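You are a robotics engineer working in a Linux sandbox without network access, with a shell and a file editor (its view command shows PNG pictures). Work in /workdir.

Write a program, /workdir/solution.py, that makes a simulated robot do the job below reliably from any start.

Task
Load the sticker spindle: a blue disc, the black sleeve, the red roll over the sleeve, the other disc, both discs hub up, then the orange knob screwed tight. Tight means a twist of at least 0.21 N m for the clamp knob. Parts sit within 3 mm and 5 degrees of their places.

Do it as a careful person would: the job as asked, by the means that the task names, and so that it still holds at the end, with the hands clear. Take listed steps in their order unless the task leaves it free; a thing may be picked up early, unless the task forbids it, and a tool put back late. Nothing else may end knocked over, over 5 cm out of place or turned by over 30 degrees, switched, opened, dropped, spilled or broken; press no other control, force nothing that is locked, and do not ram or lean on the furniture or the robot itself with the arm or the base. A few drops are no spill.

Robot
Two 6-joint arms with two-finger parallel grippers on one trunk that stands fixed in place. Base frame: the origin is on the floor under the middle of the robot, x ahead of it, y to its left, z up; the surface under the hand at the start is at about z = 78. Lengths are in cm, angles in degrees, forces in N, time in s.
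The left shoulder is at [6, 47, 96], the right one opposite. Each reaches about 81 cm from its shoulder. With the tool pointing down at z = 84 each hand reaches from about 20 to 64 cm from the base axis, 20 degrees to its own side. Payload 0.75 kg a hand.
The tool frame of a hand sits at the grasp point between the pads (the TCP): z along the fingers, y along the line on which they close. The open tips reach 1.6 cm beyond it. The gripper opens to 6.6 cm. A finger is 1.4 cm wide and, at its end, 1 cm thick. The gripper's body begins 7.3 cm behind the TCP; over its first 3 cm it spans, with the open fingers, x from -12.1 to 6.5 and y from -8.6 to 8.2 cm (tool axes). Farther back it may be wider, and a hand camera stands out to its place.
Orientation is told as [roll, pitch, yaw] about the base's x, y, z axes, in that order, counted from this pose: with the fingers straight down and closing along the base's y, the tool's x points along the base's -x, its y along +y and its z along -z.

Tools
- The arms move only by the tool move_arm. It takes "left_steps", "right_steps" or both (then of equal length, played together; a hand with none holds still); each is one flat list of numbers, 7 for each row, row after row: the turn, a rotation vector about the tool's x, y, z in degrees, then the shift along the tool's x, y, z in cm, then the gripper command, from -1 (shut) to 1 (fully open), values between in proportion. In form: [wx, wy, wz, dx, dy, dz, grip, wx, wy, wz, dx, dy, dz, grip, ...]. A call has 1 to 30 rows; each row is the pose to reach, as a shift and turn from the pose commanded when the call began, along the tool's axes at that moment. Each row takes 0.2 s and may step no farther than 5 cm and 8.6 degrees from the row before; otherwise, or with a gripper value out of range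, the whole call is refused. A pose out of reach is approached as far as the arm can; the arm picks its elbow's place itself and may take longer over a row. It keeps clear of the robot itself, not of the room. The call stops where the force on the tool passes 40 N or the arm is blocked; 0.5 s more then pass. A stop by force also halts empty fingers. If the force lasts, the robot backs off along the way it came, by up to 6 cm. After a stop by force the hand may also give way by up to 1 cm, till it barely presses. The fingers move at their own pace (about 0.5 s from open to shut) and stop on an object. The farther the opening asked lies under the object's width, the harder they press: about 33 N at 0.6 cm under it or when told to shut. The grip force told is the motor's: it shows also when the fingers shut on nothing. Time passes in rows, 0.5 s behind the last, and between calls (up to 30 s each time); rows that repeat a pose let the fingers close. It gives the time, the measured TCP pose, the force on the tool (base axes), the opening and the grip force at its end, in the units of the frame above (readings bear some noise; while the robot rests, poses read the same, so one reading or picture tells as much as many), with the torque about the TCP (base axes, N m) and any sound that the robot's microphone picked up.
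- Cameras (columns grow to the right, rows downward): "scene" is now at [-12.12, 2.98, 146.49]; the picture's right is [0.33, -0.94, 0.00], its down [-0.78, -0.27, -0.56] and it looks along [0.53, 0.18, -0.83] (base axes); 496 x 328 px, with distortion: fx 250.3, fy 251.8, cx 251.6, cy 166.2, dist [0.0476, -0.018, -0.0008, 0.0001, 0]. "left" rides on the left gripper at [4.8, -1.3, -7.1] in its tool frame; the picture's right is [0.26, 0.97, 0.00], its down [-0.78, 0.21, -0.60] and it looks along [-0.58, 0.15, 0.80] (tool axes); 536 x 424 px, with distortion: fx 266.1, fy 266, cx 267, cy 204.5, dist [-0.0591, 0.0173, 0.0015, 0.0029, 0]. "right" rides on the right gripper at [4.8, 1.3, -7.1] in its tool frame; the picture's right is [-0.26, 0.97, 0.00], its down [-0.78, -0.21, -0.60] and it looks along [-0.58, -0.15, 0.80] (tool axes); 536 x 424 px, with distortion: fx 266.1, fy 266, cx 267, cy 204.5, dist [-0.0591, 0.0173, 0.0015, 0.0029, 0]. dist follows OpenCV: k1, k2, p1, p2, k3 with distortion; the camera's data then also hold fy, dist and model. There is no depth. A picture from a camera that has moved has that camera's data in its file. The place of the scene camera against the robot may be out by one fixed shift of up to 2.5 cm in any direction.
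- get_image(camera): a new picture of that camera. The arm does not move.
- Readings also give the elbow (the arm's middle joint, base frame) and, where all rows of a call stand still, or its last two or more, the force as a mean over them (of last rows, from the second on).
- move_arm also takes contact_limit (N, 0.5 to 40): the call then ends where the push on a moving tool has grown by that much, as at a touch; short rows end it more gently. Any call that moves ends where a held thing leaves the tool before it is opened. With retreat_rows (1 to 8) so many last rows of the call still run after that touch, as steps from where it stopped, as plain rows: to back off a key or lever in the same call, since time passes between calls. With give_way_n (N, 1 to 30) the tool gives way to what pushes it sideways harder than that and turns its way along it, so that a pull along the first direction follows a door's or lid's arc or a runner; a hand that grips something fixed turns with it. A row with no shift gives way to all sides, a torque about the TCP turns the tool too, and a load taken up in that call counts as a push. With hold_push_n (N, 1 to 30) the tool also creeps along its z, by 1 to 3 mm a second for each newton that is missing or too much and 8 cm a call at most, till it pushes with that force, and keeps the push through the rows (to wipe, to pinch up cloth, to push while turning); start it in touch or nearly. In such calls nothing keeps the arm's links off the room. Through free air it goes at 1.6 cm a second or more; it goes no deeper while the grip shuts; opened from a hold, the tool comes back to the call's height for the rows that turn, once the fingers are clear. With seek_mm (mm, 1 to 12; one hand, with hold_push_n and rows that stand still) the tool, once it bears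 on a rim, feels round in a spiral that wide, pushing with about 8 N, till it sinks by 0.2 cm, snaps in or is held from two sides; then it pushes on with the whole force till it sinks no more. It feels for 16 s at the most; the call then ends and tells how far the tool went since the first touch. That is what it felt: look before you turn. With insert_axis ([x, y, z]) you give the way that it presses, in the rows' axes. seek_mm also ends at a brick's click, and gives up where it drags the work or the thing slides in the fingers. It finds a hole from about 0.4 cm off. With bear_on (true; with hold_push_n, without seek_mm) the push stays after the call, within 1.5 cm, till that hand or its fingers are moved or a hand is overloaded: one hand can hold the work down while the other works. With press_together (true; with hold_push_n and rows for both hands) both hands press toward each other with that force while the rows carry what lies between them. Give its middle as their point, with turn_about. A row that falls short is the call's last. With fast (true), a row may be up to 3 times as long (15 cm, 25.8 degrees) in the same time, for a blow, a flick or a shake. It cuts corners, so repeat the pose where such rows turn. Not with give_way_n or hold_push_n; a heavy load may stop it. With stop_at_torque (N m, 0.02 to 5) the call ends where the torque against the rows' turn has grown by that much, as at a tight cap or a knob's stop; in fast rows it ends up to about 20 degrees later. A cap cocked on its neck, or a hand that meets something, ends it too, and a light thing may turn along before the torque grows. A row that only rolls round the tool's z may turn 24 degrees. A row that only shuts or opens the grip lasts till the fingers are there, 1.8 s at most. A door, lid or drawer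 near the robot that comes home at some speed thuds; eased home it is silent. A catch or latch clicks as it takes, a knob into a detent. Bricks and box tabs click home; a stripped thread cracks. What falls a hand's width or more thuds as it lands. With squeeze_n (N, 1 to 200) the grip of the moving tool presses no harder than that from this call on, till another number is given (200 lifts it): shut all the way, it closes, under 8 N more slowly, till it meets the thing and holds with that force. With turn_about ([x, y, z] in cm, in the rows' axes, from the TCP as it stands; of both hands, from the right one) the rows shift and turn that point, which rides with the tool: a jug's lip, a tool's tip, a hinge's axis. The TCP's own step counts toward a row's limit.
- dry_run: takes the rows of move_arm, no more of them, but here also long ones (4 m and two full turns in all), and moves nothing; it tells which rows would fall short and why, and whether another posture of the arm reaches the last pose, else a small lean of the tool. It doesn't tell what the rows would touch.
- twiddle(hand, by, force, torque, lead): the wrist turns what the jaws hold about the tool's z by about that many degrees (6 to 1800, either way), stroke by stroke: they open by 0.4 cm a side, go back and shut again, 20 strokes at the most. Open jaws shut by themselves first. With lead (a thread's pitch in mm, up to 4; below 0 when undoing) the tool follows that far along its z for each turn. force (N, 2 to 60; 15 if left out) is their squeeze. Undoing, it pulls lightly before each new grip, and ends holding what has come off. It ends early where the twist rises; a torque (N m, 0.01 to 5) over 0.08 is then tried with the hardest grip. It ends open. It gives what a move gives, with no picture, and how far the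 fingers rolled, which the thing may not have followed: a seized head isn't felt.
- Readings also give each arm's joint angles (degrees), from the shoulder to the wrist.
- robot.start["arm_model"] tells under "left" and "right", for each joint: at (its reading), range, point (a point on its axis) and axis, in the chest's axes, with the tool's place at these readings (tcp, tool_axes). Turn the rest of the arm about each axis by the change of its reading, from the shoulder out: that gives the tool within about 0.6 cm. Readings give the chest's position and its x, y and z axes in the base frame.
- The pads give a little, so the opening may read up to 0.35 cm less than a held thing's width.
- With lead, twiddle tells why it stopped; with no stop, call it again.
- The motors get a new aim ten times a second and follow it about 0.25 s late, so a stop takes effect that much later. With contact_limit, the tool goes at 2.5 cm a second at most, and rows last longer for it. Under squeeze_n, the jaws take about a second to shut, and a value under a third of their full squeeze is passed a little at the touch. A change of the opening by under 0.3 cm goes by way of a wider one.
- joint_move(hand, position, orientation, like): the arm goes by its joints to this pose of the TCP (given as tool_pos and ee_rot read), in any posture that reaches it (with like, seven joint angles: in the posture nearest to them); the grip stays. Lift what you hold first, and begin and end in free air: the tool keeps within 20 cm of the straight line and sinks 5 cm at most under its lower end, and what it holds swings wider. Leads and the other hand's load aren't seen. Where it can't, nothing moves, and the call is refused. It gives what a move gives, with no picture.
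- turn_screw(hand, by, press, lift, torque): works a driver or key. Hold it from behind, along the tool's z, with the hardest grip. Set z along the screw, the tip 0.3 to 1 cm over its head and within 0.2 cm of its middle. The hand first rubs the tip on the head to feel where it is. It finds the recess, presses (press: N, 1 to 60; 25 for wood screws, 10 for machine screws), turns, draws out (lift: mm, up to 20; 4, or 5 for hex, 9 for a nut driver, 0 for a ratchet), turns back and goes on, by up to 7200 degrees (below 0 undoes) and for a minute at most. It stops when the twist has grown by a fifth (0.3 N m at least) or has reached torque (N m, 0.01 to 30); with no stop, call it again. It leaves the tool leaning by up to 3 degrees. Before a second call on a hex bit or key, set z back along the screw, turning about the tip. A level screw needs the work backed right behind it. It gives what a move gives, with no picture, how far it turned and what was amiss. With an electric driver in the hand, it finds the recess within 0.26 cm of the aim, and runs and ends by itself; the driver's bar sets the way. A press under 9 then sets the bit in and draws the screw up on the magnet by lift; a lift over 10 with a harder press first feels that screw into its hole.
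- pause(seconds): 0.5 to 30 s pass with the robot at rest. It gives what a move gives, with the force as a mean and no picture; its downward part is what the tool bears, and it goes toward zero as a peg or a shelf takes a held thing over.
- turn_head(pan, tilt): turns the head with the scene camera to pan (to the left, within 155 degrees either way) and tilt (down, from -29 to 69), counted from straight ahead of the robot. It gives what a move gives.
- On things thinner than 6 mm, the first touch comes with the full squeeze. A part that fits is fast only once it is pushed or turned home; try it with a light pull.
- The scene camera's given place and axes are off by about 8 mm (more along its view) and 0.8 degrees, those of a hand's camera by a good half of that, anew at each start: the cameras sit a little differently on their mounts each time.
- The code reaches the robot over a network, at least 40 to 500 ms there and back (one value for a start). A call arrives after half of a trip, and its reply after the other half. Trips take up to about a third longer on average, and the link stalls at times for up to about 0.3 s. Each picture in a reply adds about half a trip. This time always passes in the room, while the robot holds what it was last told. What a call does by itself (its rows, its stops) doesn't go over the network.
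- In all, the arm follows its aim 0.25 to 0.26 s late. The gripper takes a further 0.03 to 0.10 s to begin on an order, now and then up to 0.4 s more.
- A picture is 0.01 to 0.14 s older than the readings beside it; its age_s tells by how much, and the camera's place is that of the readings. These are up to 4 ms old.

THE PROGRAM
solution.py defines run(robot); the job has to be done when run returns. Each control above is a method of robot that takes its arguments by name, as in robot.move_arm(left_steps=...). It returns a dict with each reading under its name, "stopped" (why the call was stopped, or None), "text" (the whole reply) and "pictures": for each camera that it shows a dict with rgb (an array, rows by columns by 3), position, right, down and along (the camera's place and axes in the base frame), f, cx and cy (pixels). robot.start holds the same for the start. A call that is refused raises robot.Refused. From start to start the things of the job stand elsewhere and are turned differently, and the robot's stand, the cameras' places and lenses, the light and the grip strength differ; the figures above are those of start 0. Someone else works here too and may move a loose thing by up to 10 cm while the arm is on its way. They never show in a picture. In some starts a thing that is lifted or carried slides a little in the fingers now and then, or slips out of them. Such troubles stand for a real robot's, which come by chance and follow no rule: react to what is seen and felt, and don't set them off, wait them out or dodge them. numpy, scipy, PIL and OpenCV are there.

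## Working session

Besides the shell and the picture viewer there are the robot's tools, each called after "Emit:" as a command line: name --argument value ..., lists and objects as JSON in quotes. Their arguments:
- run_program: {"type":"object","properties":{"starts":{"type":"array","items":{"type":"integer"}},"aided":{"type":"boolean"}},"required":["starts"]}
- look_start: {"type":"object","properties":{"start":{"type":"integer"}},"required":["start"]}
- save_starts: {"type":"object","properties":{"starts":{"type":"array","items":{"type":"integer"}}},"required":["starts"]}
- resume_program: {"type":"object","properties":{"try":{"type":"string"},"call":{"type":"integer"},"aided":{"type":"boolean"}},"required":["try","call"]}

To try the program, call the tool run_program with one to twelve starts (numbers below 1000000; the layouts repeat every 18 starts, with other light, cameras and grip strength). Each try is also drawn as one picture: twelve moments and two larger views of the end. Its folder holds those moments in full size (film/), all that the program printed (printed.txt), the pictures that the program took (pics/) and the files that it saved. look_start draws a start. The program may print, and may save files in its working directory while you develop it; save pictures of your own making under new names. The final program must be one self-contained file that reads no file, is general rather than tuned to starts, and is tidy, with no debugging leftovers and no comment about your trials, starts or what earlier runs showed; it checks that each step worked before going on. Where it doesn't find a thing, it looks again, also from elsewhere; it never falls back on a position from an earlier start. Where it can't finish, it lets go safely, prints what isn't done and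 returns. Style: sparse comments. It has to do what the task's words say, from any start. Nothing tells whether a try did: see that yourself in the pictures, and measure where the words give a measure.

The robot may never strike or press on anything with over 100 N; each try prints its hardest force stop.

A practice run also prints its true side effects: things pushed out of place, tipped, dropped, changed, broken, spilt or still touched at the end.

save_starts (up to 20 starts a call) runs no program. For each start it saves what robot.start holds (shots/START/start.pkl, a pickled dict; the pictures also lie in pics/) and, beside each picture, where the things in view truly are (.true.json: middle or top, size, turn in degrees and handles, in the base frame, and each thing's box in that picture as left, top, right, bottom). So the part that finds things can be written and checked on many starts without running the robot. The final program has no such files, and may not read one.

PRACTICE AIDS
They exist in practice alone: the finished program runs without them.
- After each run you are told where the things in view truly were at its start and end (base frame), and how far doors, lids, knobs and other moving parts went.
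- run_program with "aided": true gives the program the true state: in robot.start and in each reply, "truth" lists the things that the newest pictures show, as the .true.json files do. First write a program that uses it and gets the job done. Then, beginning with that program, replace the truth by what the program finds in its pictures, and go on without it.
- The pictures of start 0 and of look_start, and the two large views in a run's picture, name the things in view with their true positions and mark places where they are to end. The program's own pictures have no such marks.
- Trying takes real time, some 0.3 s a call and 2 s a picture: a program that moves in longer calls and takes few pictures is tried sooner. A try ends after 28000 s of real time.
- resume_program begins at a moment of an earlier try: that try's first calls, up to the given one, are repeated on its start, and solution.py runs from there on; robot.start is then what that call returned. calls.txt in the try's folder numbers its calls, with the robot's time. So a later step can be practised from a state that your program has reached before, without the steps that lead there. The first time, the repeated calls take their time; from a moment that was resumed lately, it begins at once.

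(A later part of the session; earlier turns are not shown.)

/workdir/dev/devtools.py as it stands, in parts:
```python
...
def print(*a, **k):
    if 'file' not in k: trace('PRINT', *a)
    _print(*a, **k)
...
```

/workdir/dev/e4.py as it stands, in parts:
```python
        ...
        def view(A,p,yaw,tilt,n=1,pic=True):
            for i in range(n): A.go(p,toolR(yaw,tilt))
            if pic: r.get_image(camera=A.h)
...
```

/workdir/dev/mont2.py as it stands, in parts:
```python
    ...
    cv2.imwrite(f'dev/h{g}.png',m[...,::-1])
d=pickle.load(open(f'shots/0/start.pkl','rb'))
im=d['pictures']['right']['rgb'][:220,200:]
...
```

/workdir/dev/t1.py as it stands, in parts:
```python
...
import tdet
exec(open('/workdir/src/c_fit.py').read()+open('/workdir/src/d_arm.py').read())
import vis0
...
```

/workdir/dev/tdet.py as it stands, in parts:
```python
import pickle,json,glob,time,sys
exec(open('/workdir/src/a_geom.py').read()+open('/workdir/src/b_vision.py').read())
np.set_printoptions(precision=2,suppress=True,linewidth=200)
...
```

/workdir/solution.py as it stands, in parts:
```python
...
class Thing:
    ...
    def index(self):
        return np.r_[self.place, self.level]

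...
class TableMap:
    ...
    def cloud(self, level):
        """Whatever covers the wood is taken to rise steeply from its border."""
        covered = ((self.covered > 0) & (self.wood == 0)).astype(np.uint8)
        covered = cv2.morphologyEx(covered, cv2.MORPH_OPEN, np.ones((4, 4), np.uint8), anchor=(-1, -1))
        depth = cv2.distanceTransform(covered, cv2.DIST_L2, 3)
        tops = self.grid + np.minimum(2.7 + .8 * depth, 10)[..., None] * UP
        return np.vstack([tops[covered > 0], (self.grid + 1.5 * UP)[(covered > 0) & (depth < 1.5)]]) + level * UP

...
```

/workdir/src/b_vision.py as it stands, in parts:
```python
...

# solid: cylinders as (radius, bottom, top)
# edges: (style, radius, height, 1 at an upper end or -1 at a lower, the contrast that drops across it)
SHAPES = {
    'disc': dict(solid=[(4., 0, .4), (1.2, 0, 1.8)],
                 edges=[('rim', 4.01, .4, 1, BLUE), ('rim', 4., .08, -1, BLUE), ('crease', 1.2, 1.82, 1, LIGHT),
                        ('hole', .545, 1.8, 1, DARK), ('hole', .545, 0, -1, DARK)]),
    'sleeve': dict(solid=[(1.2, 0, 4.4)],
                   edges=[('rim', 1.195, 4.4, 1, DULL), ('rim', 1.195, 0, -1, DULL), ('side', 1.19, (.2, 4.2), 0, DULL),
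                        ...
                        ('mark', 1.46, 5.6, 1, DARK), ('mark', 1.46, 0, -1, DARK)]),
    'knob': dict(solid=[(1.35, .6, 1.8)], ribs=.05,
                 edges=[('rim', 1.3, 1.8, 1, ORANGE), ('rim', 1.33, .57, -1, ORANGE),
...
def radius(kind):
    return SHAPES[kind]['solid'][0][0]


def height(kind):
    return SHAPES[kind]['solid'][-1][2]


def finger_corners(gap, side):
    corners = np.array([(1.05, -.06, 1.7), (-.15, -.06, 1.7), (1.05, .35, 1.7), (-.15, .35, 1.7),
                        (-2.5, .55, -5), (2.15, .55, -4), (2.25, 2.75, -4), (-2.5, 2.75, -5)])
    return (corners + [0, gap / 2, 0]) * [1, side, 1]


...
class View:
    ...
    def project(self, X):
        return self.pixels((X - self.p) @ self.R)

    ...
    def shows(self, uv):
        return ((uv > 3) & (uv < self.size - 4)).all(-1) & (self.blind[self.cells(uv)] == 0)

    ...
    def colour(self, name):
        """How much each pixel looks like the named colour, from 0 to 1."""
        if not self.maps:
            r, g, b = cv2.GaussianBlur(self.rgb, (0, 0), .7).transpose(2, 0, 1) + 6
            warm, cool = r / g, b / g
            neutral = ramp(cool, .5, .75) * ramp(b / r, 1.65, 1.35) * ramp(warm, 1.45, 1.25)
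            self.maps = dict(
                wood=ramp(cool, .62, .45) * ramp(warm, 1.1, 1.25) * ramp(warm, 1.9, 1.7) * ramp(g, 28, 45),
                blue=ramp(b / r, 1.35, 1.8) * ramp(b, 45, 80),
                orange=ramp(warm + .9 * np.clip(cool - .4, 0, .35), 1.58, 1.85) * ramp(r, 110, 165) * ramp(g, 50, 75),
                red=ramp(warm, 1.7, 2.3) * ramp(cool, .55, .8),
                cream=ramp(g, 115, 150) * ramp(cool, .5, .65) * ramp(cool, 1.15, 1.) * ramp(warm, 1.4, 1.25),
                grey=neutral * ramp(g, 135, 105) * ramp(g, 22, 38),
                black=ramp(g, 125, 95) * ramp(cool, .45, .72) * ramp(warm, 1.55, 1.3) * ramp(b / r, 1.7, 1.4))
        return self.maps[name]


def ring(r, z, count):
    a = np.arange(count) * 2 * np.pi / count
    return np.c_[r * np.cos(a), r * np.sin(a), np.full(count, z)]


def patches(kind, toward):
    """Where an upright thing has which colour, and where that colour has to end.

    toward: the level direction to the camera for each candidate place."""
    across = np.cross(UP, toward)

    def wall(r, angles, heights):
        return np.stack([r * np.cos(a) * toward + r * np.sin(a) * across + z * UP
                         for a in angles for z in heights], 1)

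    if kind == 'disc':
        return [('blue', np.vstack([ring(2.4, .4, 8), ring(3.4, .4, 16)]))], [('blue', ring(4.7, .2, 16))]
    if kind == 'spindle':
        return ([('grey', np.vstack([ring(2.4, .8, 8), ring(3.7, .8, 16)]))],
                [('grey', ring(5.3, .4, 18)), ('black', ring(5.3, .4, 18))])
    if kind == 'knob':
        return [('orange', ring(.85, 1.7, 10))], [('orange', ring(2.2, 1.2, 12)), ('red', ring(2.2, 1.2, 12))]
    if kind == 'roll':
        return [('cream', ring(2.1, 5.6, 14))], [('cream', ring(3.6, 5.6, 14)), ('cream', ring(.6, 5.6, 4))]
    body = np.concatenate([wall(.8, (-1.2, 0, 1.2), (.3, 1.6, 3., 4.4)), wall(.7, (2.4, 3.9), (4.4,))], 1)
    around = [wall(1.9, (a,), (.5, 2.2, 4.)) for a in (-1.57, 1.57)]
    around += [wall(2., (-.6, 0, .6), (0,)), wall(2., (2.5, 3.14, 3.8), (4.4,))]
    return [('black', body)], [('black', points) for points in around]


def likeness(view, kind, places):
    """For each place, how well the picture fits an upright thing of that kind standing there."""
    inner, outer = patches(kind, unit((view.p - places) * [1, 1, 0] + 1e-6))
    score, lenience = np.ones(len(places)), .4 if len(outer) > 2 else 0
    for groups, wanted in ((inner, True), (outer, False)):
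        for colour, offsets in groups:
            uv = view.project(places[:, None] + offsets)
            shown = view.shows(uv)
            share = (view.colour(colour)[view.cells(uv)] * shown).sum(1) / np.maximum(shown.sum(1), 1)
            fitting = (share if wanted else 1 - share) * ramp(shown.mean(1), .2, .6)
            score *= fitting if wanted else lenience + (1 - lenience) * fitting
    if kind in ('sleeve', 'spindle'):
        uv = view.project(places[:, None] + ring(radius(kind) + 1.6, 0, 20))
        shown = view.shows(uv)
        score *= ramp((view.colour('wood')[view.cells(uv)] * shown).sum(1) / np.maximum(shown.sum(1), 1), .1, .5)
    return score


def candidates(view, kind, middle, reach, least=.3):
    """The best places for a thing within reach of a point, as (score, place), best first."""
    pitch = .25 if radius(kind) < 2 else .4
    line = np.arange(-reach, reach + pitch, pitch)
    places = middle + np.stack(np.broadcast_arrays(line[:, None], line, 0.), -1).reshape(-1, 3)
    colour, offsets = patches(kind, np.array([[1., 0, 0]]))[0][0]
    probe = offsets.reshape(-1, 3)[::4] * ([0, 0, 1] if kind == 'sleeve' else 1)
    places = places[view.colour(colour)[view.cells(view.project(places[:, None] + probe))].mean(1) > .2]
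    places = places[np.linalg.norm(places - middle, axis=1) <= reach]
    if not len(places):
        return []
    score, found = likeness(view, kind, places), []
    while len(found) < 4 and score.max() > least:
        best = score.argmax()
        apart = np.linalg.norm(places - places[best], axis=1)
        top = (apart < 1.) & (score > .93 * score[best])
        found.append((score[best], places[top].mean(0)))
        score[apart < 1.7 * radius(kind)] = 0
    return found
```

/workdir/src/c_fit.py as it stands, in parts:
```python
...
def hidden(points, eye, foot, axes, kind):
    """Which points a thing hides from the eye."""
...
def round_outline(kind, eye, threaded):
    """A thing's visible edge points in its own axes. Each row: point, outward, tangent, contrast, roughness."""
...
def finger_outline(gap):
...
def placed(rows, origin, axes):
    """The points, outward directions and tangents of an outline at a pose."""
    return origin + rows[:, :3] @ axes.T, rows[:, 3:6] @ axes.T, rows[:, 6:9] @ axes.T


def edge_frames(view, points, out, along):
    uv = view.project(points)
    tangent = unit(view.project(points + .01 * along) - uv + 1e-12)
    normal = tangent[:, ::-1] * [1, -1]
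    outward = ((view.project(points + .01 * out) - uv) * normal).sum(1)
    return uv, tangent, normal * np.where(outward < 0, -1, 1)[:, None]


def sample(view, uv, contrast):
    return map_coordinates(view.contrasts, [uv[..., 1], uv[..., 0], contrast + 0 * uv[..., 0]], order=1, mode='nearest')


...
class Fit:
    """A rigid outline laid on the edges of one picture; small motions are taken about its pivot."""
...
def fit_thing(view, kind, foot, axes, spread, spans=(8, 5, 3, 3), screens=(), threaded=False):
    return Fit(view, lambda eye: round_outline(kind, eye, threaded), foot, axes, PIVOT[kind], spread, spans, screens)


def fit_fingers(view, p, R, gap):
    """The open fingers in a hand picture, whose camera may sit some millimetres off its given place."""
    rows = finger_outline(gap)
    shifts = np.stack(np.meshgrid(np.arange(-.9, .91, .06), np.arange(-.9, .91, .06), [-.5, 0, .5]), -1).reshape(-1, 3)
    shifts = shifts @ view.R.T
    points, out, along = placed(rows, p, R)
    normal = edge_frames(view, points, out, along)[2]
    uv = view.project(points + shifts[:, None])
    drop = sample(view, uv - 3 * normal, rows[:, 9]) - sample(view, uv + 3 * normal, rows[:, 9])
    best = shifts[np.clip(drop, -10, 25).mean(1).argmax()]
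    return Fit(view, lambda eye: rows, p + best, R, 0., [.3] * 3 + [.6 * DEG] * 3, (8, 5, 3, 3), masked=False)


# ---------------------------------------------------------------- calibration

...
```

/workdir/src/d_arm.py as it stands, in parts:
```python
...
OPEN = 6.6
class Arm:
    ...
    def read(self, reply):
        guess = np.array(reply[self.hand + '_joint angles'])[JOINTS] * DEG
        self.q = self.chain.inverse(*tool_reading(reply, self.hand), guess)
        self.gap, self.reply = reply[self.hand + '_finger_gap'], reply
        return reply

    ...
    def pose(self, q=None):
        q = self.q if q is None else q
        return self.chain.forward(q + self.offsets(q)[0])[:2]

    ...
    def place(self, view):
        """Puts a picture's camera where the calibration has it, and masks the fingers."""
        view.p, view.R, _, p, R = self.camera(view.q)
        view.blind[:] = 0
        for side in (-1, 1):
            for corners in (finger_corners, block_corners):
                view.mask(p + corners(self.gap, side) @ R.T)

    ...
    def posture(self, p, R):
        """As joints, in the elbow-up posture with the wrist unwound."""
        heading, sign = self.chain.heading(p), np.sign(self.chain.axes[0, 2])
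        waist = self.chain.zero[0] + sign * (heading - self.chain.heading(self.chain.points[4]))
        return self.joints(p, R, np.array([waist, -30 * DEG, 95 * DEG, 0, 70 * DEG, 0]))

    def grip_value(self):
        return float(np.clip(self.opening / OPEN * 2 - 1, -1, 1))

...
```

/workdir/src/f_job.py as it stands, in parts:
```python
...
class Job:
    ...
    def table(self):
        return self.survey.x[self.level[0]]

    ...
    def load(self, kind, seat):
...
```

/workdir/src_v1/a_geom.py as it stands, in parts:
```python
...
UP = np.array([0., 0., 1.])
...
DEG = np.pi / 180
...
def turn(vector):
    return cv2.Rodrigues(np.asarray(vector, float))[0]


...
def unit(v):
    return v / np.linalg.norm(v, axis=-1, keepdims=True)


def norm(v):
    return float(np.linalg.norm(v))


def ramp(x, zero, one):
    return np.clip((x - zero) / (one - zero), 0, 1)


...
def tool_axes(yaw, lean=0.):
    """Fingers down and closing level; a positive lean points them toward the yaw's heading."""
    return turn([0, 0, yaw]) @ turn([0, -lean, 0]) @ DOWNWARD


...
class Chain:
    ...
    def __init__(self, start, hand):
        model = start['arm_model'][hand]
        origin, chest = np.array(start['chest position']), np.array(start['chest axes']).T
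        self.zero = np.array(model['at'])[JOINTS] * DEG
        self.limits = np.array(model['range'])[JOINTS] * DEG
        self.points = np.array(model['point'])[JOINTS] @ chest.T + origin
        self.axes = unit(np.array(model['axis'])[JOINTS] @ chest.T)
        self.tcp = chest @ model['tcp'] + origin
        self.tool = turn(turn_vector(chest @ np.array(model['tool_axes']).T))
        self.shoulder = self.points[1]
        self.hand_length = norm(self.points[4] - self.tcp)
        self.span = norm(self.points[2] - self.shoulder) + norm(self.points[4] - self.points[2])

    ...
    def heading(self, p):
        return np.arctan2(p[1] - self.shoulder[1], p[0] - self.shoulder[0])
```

```bash
cd /workdir && cp -r src src_v2 && python - <<'E'
import pickle,numpy as np
st=pickle.load(open('shots/0/start.pkl','rb')); print(st['arm_model']['left']['range'],st['arm_model']['right']['range'],st['arm_model']['left']['axis'])
s=open('src/b_vision.py').read()
s=s.replace("""    'knob': dict(solid=[(1.35, .6, 1.8)], ribs=.05,""","""    'knob': dict(solid=[(1.35, .6, 1.8), (.8, 0, 1.8)], ribs=.05,""")
s=s.replace('''def finger_corners(gap, side):''','''def lowest(kind, axis):
    """How far above its foot the lowest point of a thing lies when its axis points this way."""
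    return min(z * axis[2] - r * norm(axis[:2]) for r, *ends in SHAPES[kind]['solid'] for z in ends)


def finger_corners(gap, side):''')
s=s.replace("""            warm, cool = r / g, b / g
""","""            warm, cool, hue = r / g, b / g, (g - b) / np.maximum(r - b, 1)
""")
s=s.replace("wood=ramp(cool, .62, .45) * ramp(warm, 1.1, 1.25) * ramp(warm, 1.9, 1.7) * ramp(g, 28, 45),","wood=ramp(r - b, 28, 45) * ramp(b / r, .78, .68) * ramp(hue, .36, .46) * ramp(hue, .88, .78),\n                plain=ramp(np.abs(r - b) / g, .35, .2) * ramp(g, 55, 65),")
a=s.index("def patches("); b=s.index("    if kind == 'disc':\n        return [('blue'")
s=s[:a]+'''def patches(kind, toward, fallen):
    """Where a thing has which colour, and where that colour has to end.

    toward: the level direction to the camera for each candidate place."""
    across = np.cross(UP, toward)

    def wall(r, angles, heights):
        return np.stack([r * np.cos(a) * toward + r * np.sin(a) * across + z * UP
                         for a in angles for z in heights], 1)

    if fallen:
        r, middle = radius(kind), min(radius(kind), height(kind))
        return ([(COLOURS[kind], ring(.65 * r, middle, 12))],
                [(COLOURS[kind], ring(np.hypot(r, height(kind) / 2) + .9, middle, 16))])
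'''+s[b:]
s=s.replace('''def likeness(view, kind, places):
    """For each place, how well the picture fits an upright thing of that kind standing there."""
    inner, outer = patches(kind, unit((view.p - places) * [1, 1, 0] + 1e-6))''','''def likeness(view, kind, places, fallen):
    """For each place, how well the picture fits a thing of that kind there."""
    inner, outer = patches(kind, unit((view.p - places) * [1, 1, 0] + 1e-6), fallen)''')
s=s.replace("ring(radius(kind) + 1.6, 0, 20)","ring(radius(kind) + 1.6 + fallen, 0, 20)")
s=s.replace("def candidates(view, kind, middle, reach, least=.3):","def candidates(view, kind, middle, reach, least=.3, fallen=False):")
s=s.replace("patches(kind, np.array([[1., 0, 0]]))[0][0]","patches(kind, np.array([[1., 0, 0]]), fallen)[0][0]").replace("likeness(view, kind, places), []","likeness(view, kind, places, fallen), []")
s=s.replace("\n# solid: cylinders as","COLOURS = {'disc': 'blue', 'sleeve': 'black', 'roll': 'red', 'knob': 'orange'}\n\n# solid: cylinders as")
open('src/b_vision.py','w').write(s)

s=open('src/c_fit.py').read()
a=s.index("def fit_fingers("); b=s.index("# ---------------------------------------------------------------- calibration")
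s=s[:a]+'''def box(*sides):
    """A grid of points, each side given as (half length, step)."""
    lines = [np.arange(-half, half + 1e-6, step) for half, step in sides]
    return np.stack(np.meshgrid(*lines), -1).reshape(-1, 3)


def best_shift(view, rows, origin, axes, shifts, masked=True):
    """Where an outline lies best on the picture's edges, as (score, origin, axes)."""
    points, out, along = placed(rows, origin, axes)
    normal = edge_frames(view, points, out, along)[2]
    uv = view.project(points + shifts[:, None])
    drop = sample(view, uv - 3 * normal, rows[:, 9]) - sample(view, uv + 3 * normal, rows[:, 9])
    score = (np.clip(drop, -10, 25) * (view.shows(uv) if masked else 1)).mean(1)
    return score.max(), origin + shifts[score.argmax()], axes


def search(view, kind, poses, shifts, spread, screens, threaded=False):
    """Fits from the most promising of many poses and shifts."""
    ranked = sorted((best_shift(view, round_outline(kind, (view.p - foot) @ axes, threaded), foot, axes, shifts)
                     for foot, axes in poses), key=lambda start: -start[0])
    return [fit_thing(view, kind, foot, axes, spread, (7, 5, 4, 3, 3), screens, threaded) for _, foot, axes in ranked[:4]]


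def resting_poses(kind, spot):
    """The ways in which a fallen part may rest with its middle over a point."""
    ways = [(0, 0), (np.pi, 0)][:2 if kind in ('disc', 'knob') else 1]
    if kind == 'disc':
        ways += [(tilt * DEG, yaw * DEG) for tilt in (15, 35, 165, 145) for yaw in range(0, 360, 45)]
    else:
        ways += [(np.pi / 2, yaw * DEG) for yaw in range(0, 360 if kind == 'knob' else 180, 15)]
    frames = [turn([0, 0, yaw]) @ turn([0, tilt, 0]) for tilt, yaw in ways]
    return [(spot - A[:, 2] * [1, 1, 0] * height(kind) / 2 - lowest(kind, A[:, 2]) * UP, A) for A in frames]


def fit_fingers(view, p, R, gap):
    """The open fingers in a hand picture, whose camera may sit some millimetres off its given place."""
    rows = finger_outline(gap)
    _, origin, _ = best_shift(view, rows, p, R, box((.9, .06), (.9, .06), (.5, .5)) @ view.R.T, masked=False)
    return Fit(view, lambda eye: rows, origin, R, 0., [.3] * 3 + [.6 * DEG] * 3, (8, 5, 3, 3), masked=False)


'''+s[b:]
open('src/c_fit.py','w').write(s)
E
cat > src/e_plan.py <<'E'


# ---------------------------------------------------------------- the table and the things on it

# heights above a part's foot: where the fingers pinch it, and how low their tips may go
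GRIP_HEIGHTS = {'disc': (1.1, .55), 'sleeve': (2.4, 1.6), 'roll': (3.4, 2.6), 'knob': (1.05, .3)}
GRIP_WIDTH = {'disc': 2.4, 'sleeve': 2.4, 'roll': 5.6, 'knob': 2.75}
LEAN_RANGE = -33 * DEG, 47 * DEG
TIP = height('spindle')


def approach_opening(kind):
    return min(GRIP_WIDTH[kind] + 2., OPEN)


def gripper_boxes(opening):
    """Boxes round the hand, as (low corner, high corner) in tool axes; the finger tips come last."""
    boxes = [((-2, -8.6, -14), (2, 8.6, -7.3)), ((3.5, -2.7, -14), (6.6, 2.7, -6.6)),
             ((-12.1, -3, -15), (-2, 3, -9.8)), ((-4, -4, -28), (4, 4, -14))]
    for x0, x1, thick, z0, z1 in ((-2.5, 2.4, 4., -7.3, -4.2), (-2.5, 2.4, 2.7, -4.2, -2), (-1.4, 1.7, 1.8, -2, 0),
                                  (-.7, 1.3, 1., 0, 1.6)):
        boxes += [((x0, opening / 2, z0), (x1, opening / 2 + thick, z1)),
                  ((x0, -opening / 2 - thick, z0), (x1, -opening / 2, z1))]
    return np.array(boxes)


def clearance(p, R, opening, cloud, table):
    """The room round the hand; negative where it would touch a thing or the table."""
    boxes = gripper_boxes(opening)
    if p[2] + (boxes[:-2] * R[2]).min(1).sum(1).min() < table + .1:
        return -1.
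    near = (cloud[np.linalg.norm(cloud - p + 8 * R[:, 2], axis=1) < 17] - p) @ R
    outside = np.maximum(boxes[:, 0] - near[:, None], near[:, None] - boxes[:, 1])
    return float((np.linalg.norm(np.maximum(outside, 0), axis=2) + np.minimum(outside.max(2), 0)).min(initial=9.))


def grip_point(kind, lean):
    """The part's foot in tool axes when the fingers lean so much against its axis."""
    pinch, low = GRIP_HEIGHTS[kind]
    beyond = np.clip((pinch - low - .6 * abs(np.sin(lean))) / np.cos(lean), .2, .8)
    return np.array([.25, 0, 1.6 - beyond]) - pinch * tool_axes(0, lean).T @ UP


def set_down_tilt(lean):
    """How far from upright a part held with this lean is when the hand is as low as the table allows."""
    return lean - np.clip(lean, *LEAN_RANGE)


class Thing:
    """state: lost, loose (upright on the table), fallen (in any other pose), held or fitted."""

    def __init__(self, survey, kind, level):
        self.survey, self.kind, self.level = survey, kind, level
        self.index, self.axes, self.state, self.seen = None, np.eye(3), 'lost', False
        self.latest = self.hold = None

    def put(self, foot):
        self.index, self.axes, self.state = np.r_[self.survey.add(foot[:2], 3.), self.level], np.eye(3), 'loose'

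    def lay(self, foot, axis):
        level_axis = unit(np.cross(UP, axis) + 1e-9)
        self.index, self.state = self.survey.add(foot, 1.), 'fallen'
        self.axes = np.c_[np.cross(level_axis, axis), level_axis, axis]

    def lose(self):
        self.state, self.seen = 'lost', False

    @property
    def foot(self):
        return self.survey.x[self.index]

    @property
    def middle(self):
        return self.foot + self.axes[:, 2] * height(self.kind) / 2

    @property
    def screen(self):
        return self.foot, self.axes, self.kind

    def cloud(self):
        points = [ring(r, z, int(8 + 7 * r)) for r, _, top in SHAPES[self.kind]['solid']
                  for z in np.arange(top, 0, -1.)]
        return np.vstack(points) @ self.axes.T + self.foot


class TableMap:
    """Which centimetre squares were seen to be bare wood, and which to be covered by equipment."""

    def __init__(self):
        self.grid = np.stack(np.meshgrid(np.arange(12., 80), np.arange(-55., 60), [0.], indexing='ij'), -1)[:, :, 0]
        self.wood, self.covered = np.zeros((2,) + self.grid.shape[:2])

    def add(self, view, level, things):
        points = (self.grid + level * UP).reshape(-1, 3)
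        uv = view.project(points)
        shown = view.shows(uv) & (unit(view.p - points)[:, 2] > .4) & ((points - view.p) @ view.R[:, 2] > 5)
        for thing in things:
            shown &= ~hidden(points, view.p, *thing.screen)
            shown &= np.linalg.norm((points - thing.middle)[:, :2], axis=1) > radius(thing.kind) + 2
        cells = view.cells(uv)
        self.wood += (shown & (view.colour('wood')[cells] > .4)).reshape(self.wood.shape)
        self.covered += (shown & (view.colour('plain')[cells] > .4)).reshape(self.wood.shape)

    def cloud(self, level):
        """Whatever covers the wood is taken to rise steeply from its border."""
        covered = ((self.covered > 0) & (self.wood == 0)).astype(np.uint8)
        covered = cv2.morphologyEx(covered, cv2.MORPH_OPEN, np.ones((5, 5), np.uint8))
        depth = cv2.distanceTransform(covered, cv2.DIST_L2, 3)
        tops = self.grid + np.minimum(2.7 + .8 * depth, 10)[..., None] * UP
        return np.vstack([tops[covered > 0], (self.grid + 1.5 * UP)[(covered > 0) & (depth < 1.5)]]) + level * UP

    def spots(self, margin):
        bare = cv2.morphologyEx((self.wood > self.covered).astype(np.uint8), cv2.MORPH_CLOSE, np.ones((3, 3), np.uint8))
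        room = cv2.distanceTransform(np.pad(bare, 1), cv2.DIST_L2, 3)[1:-1, 1:-1]
        return self.grid[::2, ::2][room[::2, ::2] > margin]


def best_yaw(arm, pose, opening, rise, cloud, table):
    """The cheapest yaw for the tool pose that pose(yaw) gives and for rise cm above it, as (cost, yaw)."""
    options, best = [], (np.inf, 0.)
    for yaw in np.arange(-180, 180, 15) * DEG:
        p, R = pose(yaw)
        twist = (np.arctan2(-R[1, 0], -R[0, 0]) - arm.chain.heading(p) + np.pi) % (2 * np.pi) - np.pi
        slack = min(arm.chain.slack(p, R), arm.chain.slack(p + rise * UP, R))
        if slack > 0 and R[2, 2] < -.5:
            options.append((.3 * twist ** 2 + .5 * max(1.5 - slack, 0), yaw, p, R))
    for cost, yaw, p, R in sorted(options, key=lambda option: option[0]):
        if cost >= best[0]:
            break
        room = clearance(p, R, opening, cloud, table)
        cost += 2 * max(2. - room, 0) ** 2
        if room > .3 and cost < best[0] and arm.reaches(p, R):
            best = cost, yaw
    return best
E
python - <<'E'
s=open('/workdir/src/d_arm.py').read()
s=s.replace('''    def grip_value(self):''','''    def reaches(self, p, R):
        q, (low, high) = self.posture(p, R), self.chain.limits.T
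        return norm(self.pose(q)[0] - p) < .1 and np.minimum(q - low, high - q).min() > 4 * DEG

    def grip_value(self):''')
open('/workdir/src/d_arm.py','w').write(s)
E
```

```text
[[-175.0, 175.0], [-104.0, 70.0], [0.0, 0.0], [2.0, 178.0], [-175.0, 175.0], [-105.0, 126.0], [-175.0, 175.0]] [[-175.0, 175.0], [-104.0, 70.0], [0.0, 0.0], [2.0, 178.0], [-175.0, 175.0], [-105.0, 126.0], [-175.0, 175.0]] [[0.0, 0.0, -1.0], [0.7678, 0.6407, 0.0], [0.0, 0.0, 0.0], [0.7678, 0.6407, 0.0], [-0.6386, 0.7652, -0.0813], [0.7679, 0.6406, -0.0022], [0.0096, -0.0081, 0.9999]]
```

```bash
cd /workdir && ls -la . src dev && wc -l src/* && cat dev/mk.sh && cat src/a_geom.py src/b_vision.py
```

```text
.:
total 108
drwxr-xr-x 11 agent agent  4096 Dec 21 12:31 .
drwxr-xr-x 22 root  root   4096 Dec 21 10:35 ..
drwxr-xr-x  2 agent agent  4096 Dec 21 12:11 __pycache__
drwxr-xr-x  2 agent agent  4096 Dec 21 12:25 dev
drwxr-xr-x  2 agent agent  4096 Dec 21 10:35 pics
drwxr-xr-x 30 agent agent  4096 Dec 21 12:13 runs
drwxr-xr-x 38 agent agent  4096 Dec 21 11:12 shots
-rw-r--r--  1 agent agent 62777 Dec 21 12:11 solution.py
drwxr-xr-x  2 agent agent  4096 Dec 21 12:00 src
drwxr-xr-x  2 agent agent  4096 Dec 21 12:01 src_v1
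drwxr-xr-x  2 agent agent  4096 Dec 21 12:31 src_v2
drwxr-xr-x  3 agent agent  4096 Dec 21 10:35 start0

dev:
total 603168
drwxr-xr-x  2 agent agent      4096 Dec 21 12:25 .
drwxr-xr-x 11 agent agent      4096 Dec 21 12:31 ..
-rw-r--r--  1 agent agent 102896022 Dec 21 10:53 ba.pkl
-rw-r--r--  1 agent agent      7185 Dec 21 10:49 ba.py
-rw-r--r--  1 agent agent 219891239 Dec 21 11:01 ba2.pkl
-rw-r--r--  1 agent agent      3345 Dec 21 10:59 ba2.py
-rw-r--r--  1 agent agent      4601 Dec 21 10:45 base.py
-rw-r--r--  1 agent agent       692 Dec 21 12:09 calls.py
-rw-r--r--  1 agent agent       807 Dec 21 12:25 cov.py
-rw-r--r--  1 agent agent      1644 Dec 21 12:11 devtools.py
-rw-r--r--  1 agent agent      2467 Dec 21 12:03 dims.py
-rw-r--r--  1 agent agent       798 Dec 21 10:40 e1.py
-rw-r--r--  1 agent agent      1401 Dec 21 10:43 e2.py
-rw-r--r--  1 agent agent      1122 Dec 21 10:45 e3.py
-rw-r--r--  1 agent agent      1010 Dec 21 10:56 e4.py
-rw-r--r--  1 agent agent      1175 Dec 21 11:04 e5.py
-rw-r--r--  1 agent agent       857 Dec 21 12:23 ev.py
-rw-r--r--  1 agent agent      1903 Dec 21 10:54 fing.py
-rw-r--r--  1 agent agent      3013 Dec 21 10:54 fing2.py
-rw-r--r--  1 agent agent      2234 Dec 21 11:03 fing3.py
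-rw-r--r--  1 agent agent 286217635 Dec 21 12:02 fits013.pkl
-rw-r--r--  1 agent agent      1198 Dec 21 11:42 fr.py
-rw-r--r--  1 agent agent   1335580 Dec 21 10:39 h0.png
-rw-r--r--  1 agent agent   1352397 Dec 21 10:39 h1.png
-rw-r--r--  1 agent agent      1518 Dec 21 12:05 kdims.py
-rw-r--r--  1 agent agent      1602 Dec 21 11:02 kinfit.py
-rw-r--r--  1 agent agent   1340073 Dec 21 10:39 m0.png
-rw-r--r--  1 agent agent   1251237 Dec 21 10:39 m1.png
-rw-r--r--  1 agent agent   1279160 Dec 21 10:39 m2.png
-rwxr-xr-x  1 agent agent       111 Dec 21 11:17 mk.sh
-rw-r--r--  1 agent agent       383 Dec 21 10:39 mont.py
-rw-r--r--  1 agent agent       668 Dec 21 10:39 mont2.py
-rw-r--r--  1 agent agent      1488 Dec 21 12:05 refit.py
-rw-r--r--  1 agent agent      1552 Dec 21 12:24 rejob.py
-rw-r--r--  1 agent agent      1935 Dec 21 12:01 replay.py
-rw-r--r--  1 agent agent       516 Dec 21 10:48 sheet.py
-rw-r--r--  1 agent agent       974 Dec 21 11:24 show.py
-rw-r--r--  1 agent agent      2247 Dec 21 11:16 t1.py
-rw-r--r--  1 agent agent      1316 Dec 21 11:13 tdet.py
-rw-r--r--  1 agent agent      1097 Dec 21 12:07 tsl.py
-rw-r--r--  1 agent agent       270 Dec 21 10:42 up.py
-rw-r--r--  1 agent agent      1253 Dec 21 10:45 vis0.py
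-rw-r--r--  1 agent agent      1398 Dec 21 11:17 x1.py
-rw-r--r--  1 agent agent       702 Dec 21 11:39 x2.py
-rw-r--r--  1 agent agent   1884347 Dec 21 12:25 z.png
-rw-r--r--  1 agent agent      1173 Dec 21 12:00 zoom.py

src:
total 80
drwxr-xr-x  2 agent agent  4096 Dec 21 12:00 .
drwxr-xr-x 11 agent agent  4096 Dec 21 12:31 ..
-rw-r--r--  1 agent agent  3621 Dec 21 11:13 a_geom.py
-rw-r--r--  1 agent agent  9650 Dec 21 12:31 b_vision.py
-rw-r--r--  1 agent agent 12116 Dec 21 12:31 c_fit.py
-rw-r--r--  1 agent agent  8129 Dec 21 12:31 d_arm.py
-rw-r--r--  1 agent agent  6127 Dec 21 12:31 e_plan.py
-rw-r--r--  1 agent agent 25107 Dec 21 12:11 f_job.py
  106 src/a_geom.py
  186 src/b_vision.py
  231 src/c_fit.py
  171 src/d_arm.py
  134 src/e_plan.py
  531 src/f_job.py
 1359 total
#!/bin/bash
cd /workdir; cat src/[a-f]_*.py $1 dev/devtools.py > solution.py; python -m py_compile solution.py
"""Loads the sticker spindle: disc, sleeve, roll, disc, knob.

The arms read their own pose only roughly, so every hand picture also refines a model of each
arm's joint offsets and camera mount. Lengths are in cm, angles in radians unless stated.
"""
import cv2
import numpy as np
from scipy.ndimage import map_coordinates
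from scipy.spatial.transform import Rotation

HANDS = ('left', 'right')
JOINTS = [0, 1, 3, 4, 5, 6]
UP = np.array([0., 0., 1.])
DOWNWARD = np.diag([-1., 1., -1.])
TABLE = 78.
DEG = np.pi / 180


class Trouble(Exception):
    """A step did not work."""


def turn(vector):
    return cv2.Rodrigues(np.asarray(vector, float))[0]


def turn_vector(matrix):
    return Rotation.from_matrix(matrix).as_rotvec()


def skew(v):
    return np.array([[0, -v[2], v[1]], [v[2], 0, -v[0]], [-v[1], v[0], 0.]])


def unit(v):
    return v / np.linalg.norm(v, axis=-1, keepdims=True)


def norm(v):
    return float(np.linalg.norm(v))


def ramp(x, zero, one):
    return np.clip((x - zero) / (one - zero), 0, 1)


def align(a, b):
    """The least turn that takes direction a to direction b."""
    axis = np.cross(a, b)
    if norm(axis) < 1e-9:
        return np.eye(3) if a @ b > 0 else np.diag([1., -1., -1.])
    return turn(unit(axis) * np.arctan2(norm(axis), a @ b))


def tool_axes(yaw, lean=0.):
    """Fingers down and closing level; a positive lean points them toward the yaw's heading."""
    return turn([0, 0, yaw]) @ turn([0, -lean, 0]) @ DOWNWARD


def tool_reading(reply, hand):
    axes = Rotation.from_euler('xyz', reply[hand + '_ee_rot'], degrees=True).as_matrix() @ DOWNWARD
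    return np.array(reply[hand + '_tool_pos'], float), axes


class Chain:
    """Kinematics of one arm."""

    def __init__(self, start, hand):
        model = start['arm_model'][hand]
        origin, chest = np.array(start['chest position']), np.array(start['chest axes']).T
        self.zero = np.array(model['at'])[JOINTS] * DEG
        self.limits = np.array(model['range'])[JOINTS] * DEG
        self.points = np.array(model['point'])[JOINTS] @ chest.T + origin
        self.axes = unit(np.array(model['axis'])[JOINTS] @ chest.T)
        self.tcp = chest @ model['tcp'] + origin
        self.tool = turn(turn_vector(chest @ np.array(model['tool_axes']).T))
        self.shoulder = self.points[1]
        self.hand_length = norm(self.points[4] - self.tcp)
        self.span = norm(self.points[2] - self.shoulder) + norm(self.points[4] - self.points[2])

    def forward(self, q):
        R, t, points, axes = np.eye(3), np.zeros(3), [], []
        for axis, point, angle in zip(self.axes, self.points, q - self.zero):
            points.append(R @ point + t)
            axes.append(R @ axis)
            step = turn(axis * angle)
            t, R = t + R @ (point - step @ point), R @ step
        p, axes = R @ self.tcp + t, np.array(axes)
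        return p, R @ self.tool, np.vstack([np.cross(axes, p - np.array(points)).T, axes.T])

    def inverse(self, p, R, q):
        for _ in range(40):
            p_now, R_now, J = self.forward(q)
            error = np.r_[p - p_now, turn_vector(R @ R_now.T)]
            if np.abs(error).max() < 1e-5:
                break
            step = np.linalg.solve(J.T @ J + 1e-7 * np.eye(6), J.T @ error)
            q = q + step * min(1, .3 / np.abs(step).max())
        return q

    def slack(self, p, R):
        """How much farther the wrist could get from the shoulder."""
        return self.span - 1.1 - norm(p - self.hand_length * R[:, 2] - self.shoulder)

    def heading(self, p):
        return np.arctan2(p[1] - self.shoulder[1], p[0] - self.shoulder[0])


# ---------------------------------------------------------------- pictures

WOOD = np.array([130., 88., 20.])
BLUE, COOL, ORANGE, RED, LIGHT, DARK, CREAM, BRASS, DULL = range(9)
MIXES = np.float32([(-1, 0, 1), (-.15, 0, 1), (1, -1.4, 0), (.7, -1.1, 0), (.33, .34, .33), (-.5, -.4, -.1),
                    (0, .5, .5), (-.6, 1, 0)])
COLOURS = {'disc': 'blue', 'sleeve': 'black', 'roll': 'red', 'knob': 'orange'}

# solid: cylinders as (radius, bottom, top)
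# edges: (style, radius, height, 1 at an upper end or -1 at a lower, the contrast that drops across it)
SHAPES = {
    'disc': dict(solid=[(4., 0, .4), (1.2, 0, 1.8)],
                 edges=[('rim', 4.01, .4, 1, BLUE), ('rim', 4., .08, -1, BLUE), ('crease', 1.2, 1.82, 1, LIGHT),
                        ('hole', .545, 1.8, 1, DARK), ('hole', .545, 0, -1, DARK)]),
    'sleeve': dict(solid=[(1.2, 0, 4.4)],
                   edges=[('rim', 1.195, 4.4, 1, DULL), ('rim', 1.195, 0, -1, DULL), ('side', 1.19, (.2, 4.2), 0, DULL),
                          ('hole', .545, 4.4, 1, DARK), ('hole', .545, 0, -1, DARK)]),
    'roll': dict(solid=[(2.8, 0, 5.6)],
                 edges=[('face', 2.8, 5.6, 1, CREAM), ('face', 2.8, 0, -1, CREAM), ('side', 2.8, (.6, 5.), 0, RED),
                        ('band', 2.8, 5.17, 1, RED), ('band', 2.8, .43, -1, RED),
                        ('mark', 1.46, 5.6, 1, DARK), ('mark', 1.46, 0, -1, DARK)]),
    'knob': dict(solid=[(1.35, .6, 1.8), (.8, 0, 1.8)], ribs=.05,
                 edges=[('rim', 1.3, 1.8, 1, ORANGE), ('rim', 1.33, .57, -1, ORANGE),
                        ('side', 1.36, (.8, 1.65), 0, ORANGE), ('mark', .457, 1.8, 1, BRASS)]),
    'spindle': dict(solid=[(4.4, 0, .85), (.5, 0, 10.75)],
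                    edges=[('rim', 4.4, .85, 1, COOL), ('rim', 4.4, 0, -1, COOL), ('crease', 1.79, 1.35, 1, LIGHT)]),
}


def radius(kind):
    return SHAPES[kind]['solid'][0][0]


def height(kind):
    return SHAPES[kind]['solid'][-1][2]


def lowest(kind, axis):
    """How far above its foot the lowest point of a thing lies when its axis points this way."""
    return min(z * axis[2] - r * norm(axis[:2]) for r, *ends in SHAPES[kind]['solid'] for z in ends)


def finger_corners(gap, side):
    corners = np.array([(1.05, -.06, 1.7), (-.15, -.06, 1.7), (1.05, .35, 1.7), (-.15, .35, 1.7),
                        (-2.5, .55, -5), (2.15, .55, -4), (2.25, 2.75, -4), (-2.5, 2.75, -5)])
    return (corners + [0, gap / 2, 0]) * [1, side, 1]


def block_corners(gap, side):
    return np.array([(x, side * (gap / 2 + y), z) for x in (-2.5, 2.4) for y in (-.1, 4.) for z in (-4.1, -6.)])


class View:
    """One picture, its colours scaled so that the table's wood always looks the same."""

    def __init__(self, picture):
        self.p = np.array(picture['position'], float)
        self.R = turn(turn_vector(np.array([picture['right'], picture['down'], picture['along']], float).T))
        self.focal = np.array([picture['f'], picture.get('fy', picture['f'])])
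        self.centre = np.array([picture['cx'], picture['cy']])
        self.dist = picture.get('dist', [0] * 5)
        self.raw = np.asarray(picture['rgb'], np.float32)[..., :3]
        self.size = np.array(self.raw.shape[1::-1])
        self.blind = np.zeros(self.raw.shape[:2], np.uint8)
        self.maps = {}
        r, g, b = self.raw[::3, ::3].reshape(-1, 3).T
        wood = (r > 1.15 * g) & (r < 2. * g) & (b < .5 * g) & (g > 18)
        gain = WOOD[:2] / [np.median(r[wood]), np.median(g[wood])] if wood.sum() > 300 else np.ones(2)
        self.rgb = self.raw * np.float32([gain[0], gain[1], gain[1]])
        self.contrasts = np.dstack([self.rgb @ MIXES.T, -np.ptp(self.rgb, axis=2)])

    def pixels(self, X):
        """Pixels of points given in the camera's own axes."""
        z = np.maximum(X[..., 2], .05)
        x, y = np.clip(X[..., 0] / z, -2.5, 2.5), np.clip(X[..., 1] / z, -2.5, 2.5)
        k1, k2, p1, p2, k3 = self.dist
        r2 = np.minimum(x * x + y * y, 2.2)
        scale = 1 + r2 * (k1 + r2 * (k2 + r2 * k3))
        return np.stack([x * scale + 2 * p1 * x * y + p2 * (r2 + 2 * x * x),
                         y * scale + 2 * p2 * x * y + p1 * (r2 + 2 * y * y)], -1) * self.focal + self.centre

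    def project(self, X):
        return self.pixels((X - self.p) @ self.R)

    def cells(self, uv):
        ij = np.clip(np.rint(uv).astype(int), 0, self.size - 1)
        return ij[..., 1], ij[..., 0]

    def shows(self, uv):
        return ((uv > 3) & (uv < self.size - 4)).all(-1) & (self.blind[self.cells(uv)] == 0)

    def mask(self, points):
        hull = cv2.convexHull(np.rint(self.project(points)).astype(np.int32))
        cv2.fillConvexPoly(self.blind, hull, 1)

    def colour(self, name):
        """How much each pixel looks like the named colour, from 0 to 1."""
        if not self.maps:
            r, g, b = cv2.GaussianBlur(self.rgb, (0, 0), .7).transpose(2, 0, 1) + 6
            warm, cool, hue = r / g, b / g, (g - b) / np.maximum(r - b, 1)
            neutral = ramp(cool, .5, .75) * ramp(b / r, 1.65, 1.35) * ramp(warm, 1.45, 1.25)
            self.maps = dict(
                wood=ramp(r - b, 28, 45) * ramp(b / r, .78, .68) * ramp(hue, .36, .46) * ramp(hue, .88, .78),
                plain=ramp(np.abs(r - b) / g, .35, .2) * ramp(g, 55, 65),
                blue=ramp(b / r, 1.35, 1.8) * ramp(b, 45, 80),
                orange=ramp(warm + .9 * np.clip(cool - .4, 0, .35), 1.58, 1.85) * ramp(r, 110, 165) * ramp(g, 50, 75),
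                red=ramp(warm, 1.7, 2.3) * ramp(cool, .55, .8),
                cream=ramp(g, 115, 150) * ramp(cool, .5, .65) * ramp(cool, 1.15, 1.) * ramp(warm, 1.4, 1.25),
                grey=neutral * ramp(g, 135, 105) * ramp(g, 22, 38),
                black=ramp(g, 125, 95) * ramp(cool, .45, .72) * ramp(warm, 1.55, 1.3) * ramp(b / r, 1.7, 1.4))
        return self.maps[name]


def ring(r, z, count):
    a = np.arange(count) * 2 * np.pi / count
    return np.c_[r * np.cos(a), r * np.sin(a), np.full(count, z)]


def patches(kind, toward, fallen):
    """Where a thing has which colour, and where that colour has to end.

    toward: the level direction to the camera for each candidate place."""
    across = np.cross(UP, toward)

    def wall(r, angles, heights):
        return np.stack([r * np.cos(a) * toward + r * np.sin(a) * across + z * UP
                         for a in angles for z in heights], 1)

    if fallen:
        r, middle = radius(kind), min(radius(kind), height(kind))
        return ([(COLOURS[kind], ring(.65 * r, middle, 12))],
                [(COLOURS[kind], ring(np.hypot(r, height(kind) / 2) + .9, middle, 16))])
    if kind == 'disc':
        return [('blue', np.vstack([ring(2.4, .4, 8), ring(3.4, .4, 16)]))], [('blue', ring(4.7, .2, 16))]
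    if kind == 'spindle':
        return ([('grey', np.vstack([ring(2.4, .8, 8), ring(3.7, .8, 16)]))],
                [('grey', ring(5.3, .4, 18)), ('black', ring(5.3, .4, 18))])
    if kind == 'knob':
        return [('orange', ring(.85, 1.7, 10))], [('orange', ring(2.2, 1.2, 12)), ('red', ring(2.2, 1.2, 12))]
    if kind == 'roll':
        return [('cream', ring(2.1, 5.6, 14))], [('cream', ring(3.6, 5.6, 14)), ('cream', ring(.6, 5.6, 4))]
    body = np.concatenate([wall(.8, (-1.2, 0, 1.2), (.3, 1.6, 3., 4.4)), wall(.7, (2.4, 3.9), (4.4,))], 1)
    around = [wall(1.9, (a,), (.5, 2.2, 4.)) for a in (-1.57, 1.57)]
    around += [wall(2., (-.6, 0, .6), (0,)), wall(2., (2.5, 3.14, 3.8), (4.4,))]
    return [('black', body)], [('black', points) for points in around]


def likeness(view, kind, places, fallen):
    """For each place, how well the picture fits a thing of that kind there."""
    inner, outer = patches(kind, unit((view.p - places) * [1, 1, 0] + 1e-6), fallen)
    score, lenience = np.ones(len(places)), .4 if len(outer) > 2 else 0
    for groups, wanted in ((inner, True), (outer, False)):
        for colour, offsets in groups:
            uv = view.project(places[:, None] + offsets)
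            shown = view.shows(uv)
            share = (view.colour(colour)[view.cells(uv)] * shown).sum(1) / np.maximum(shown.sum(1), 1)
            fitting = (share if wanted else 1 - share) * ramp(shown.mean(1), .2, .6)
            score *= fitting if wanted else lenience + (1 - lenience) * fitting
    if kind in ('sleeve', 'spindle'):
        uv = view.project(places[:, None] + ring(radius(kind) + 1.6 + fallen, 0, 20))
        shown = view.shows(uv)
        score *= ramp((view.colour('wood')[view.cells(uv)] * shown).sum(1) / np.maximum(shown.sum(1), 1), .1, .5)
    return score


def candidates(view, kind, middle, reach, least=.3, fallen=False):
    """The best places for a thing within reach of a point, as (score, place), best first."""
    pitch = .25 if radius(kind) < 2 else .4
    line = np.arange(-reach, reach + pitch, pitch)
    places = middle + np.stack(np.broadcast_arrays(line[:, None], line, 0.), -1).reshape(-1, 3)
    colour, offsets = patches(kind, np.array([[1., 0, 0]]), fallen)[0][0]
    probe = offsets.reshape(-1, 3)[::4] * ([0, 0, 1] if kind == 'sleeve' else 1)
    places = places[view.colour(colour)[view.cells(view.project(places[:, None] + probe))].mean(1) > .2]
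    places = places[np.linalg.norm(places - middle, axis=1) <= reach]
    if not len(places):
        return []
    score, found = likeness(view, kind, places, fallen), []
    while len(found) < 4 and score.max() > least:
        best = score.argmax()
        apart = np.linalg.norm(places - places[best], axis=1)
        top = (apart < 1.) & (score > .93 * score[best])
        found.append((score[best], places[top].mean(0)))
        score[apart < 1.7 * radius(kind)] = 0
    return found
```

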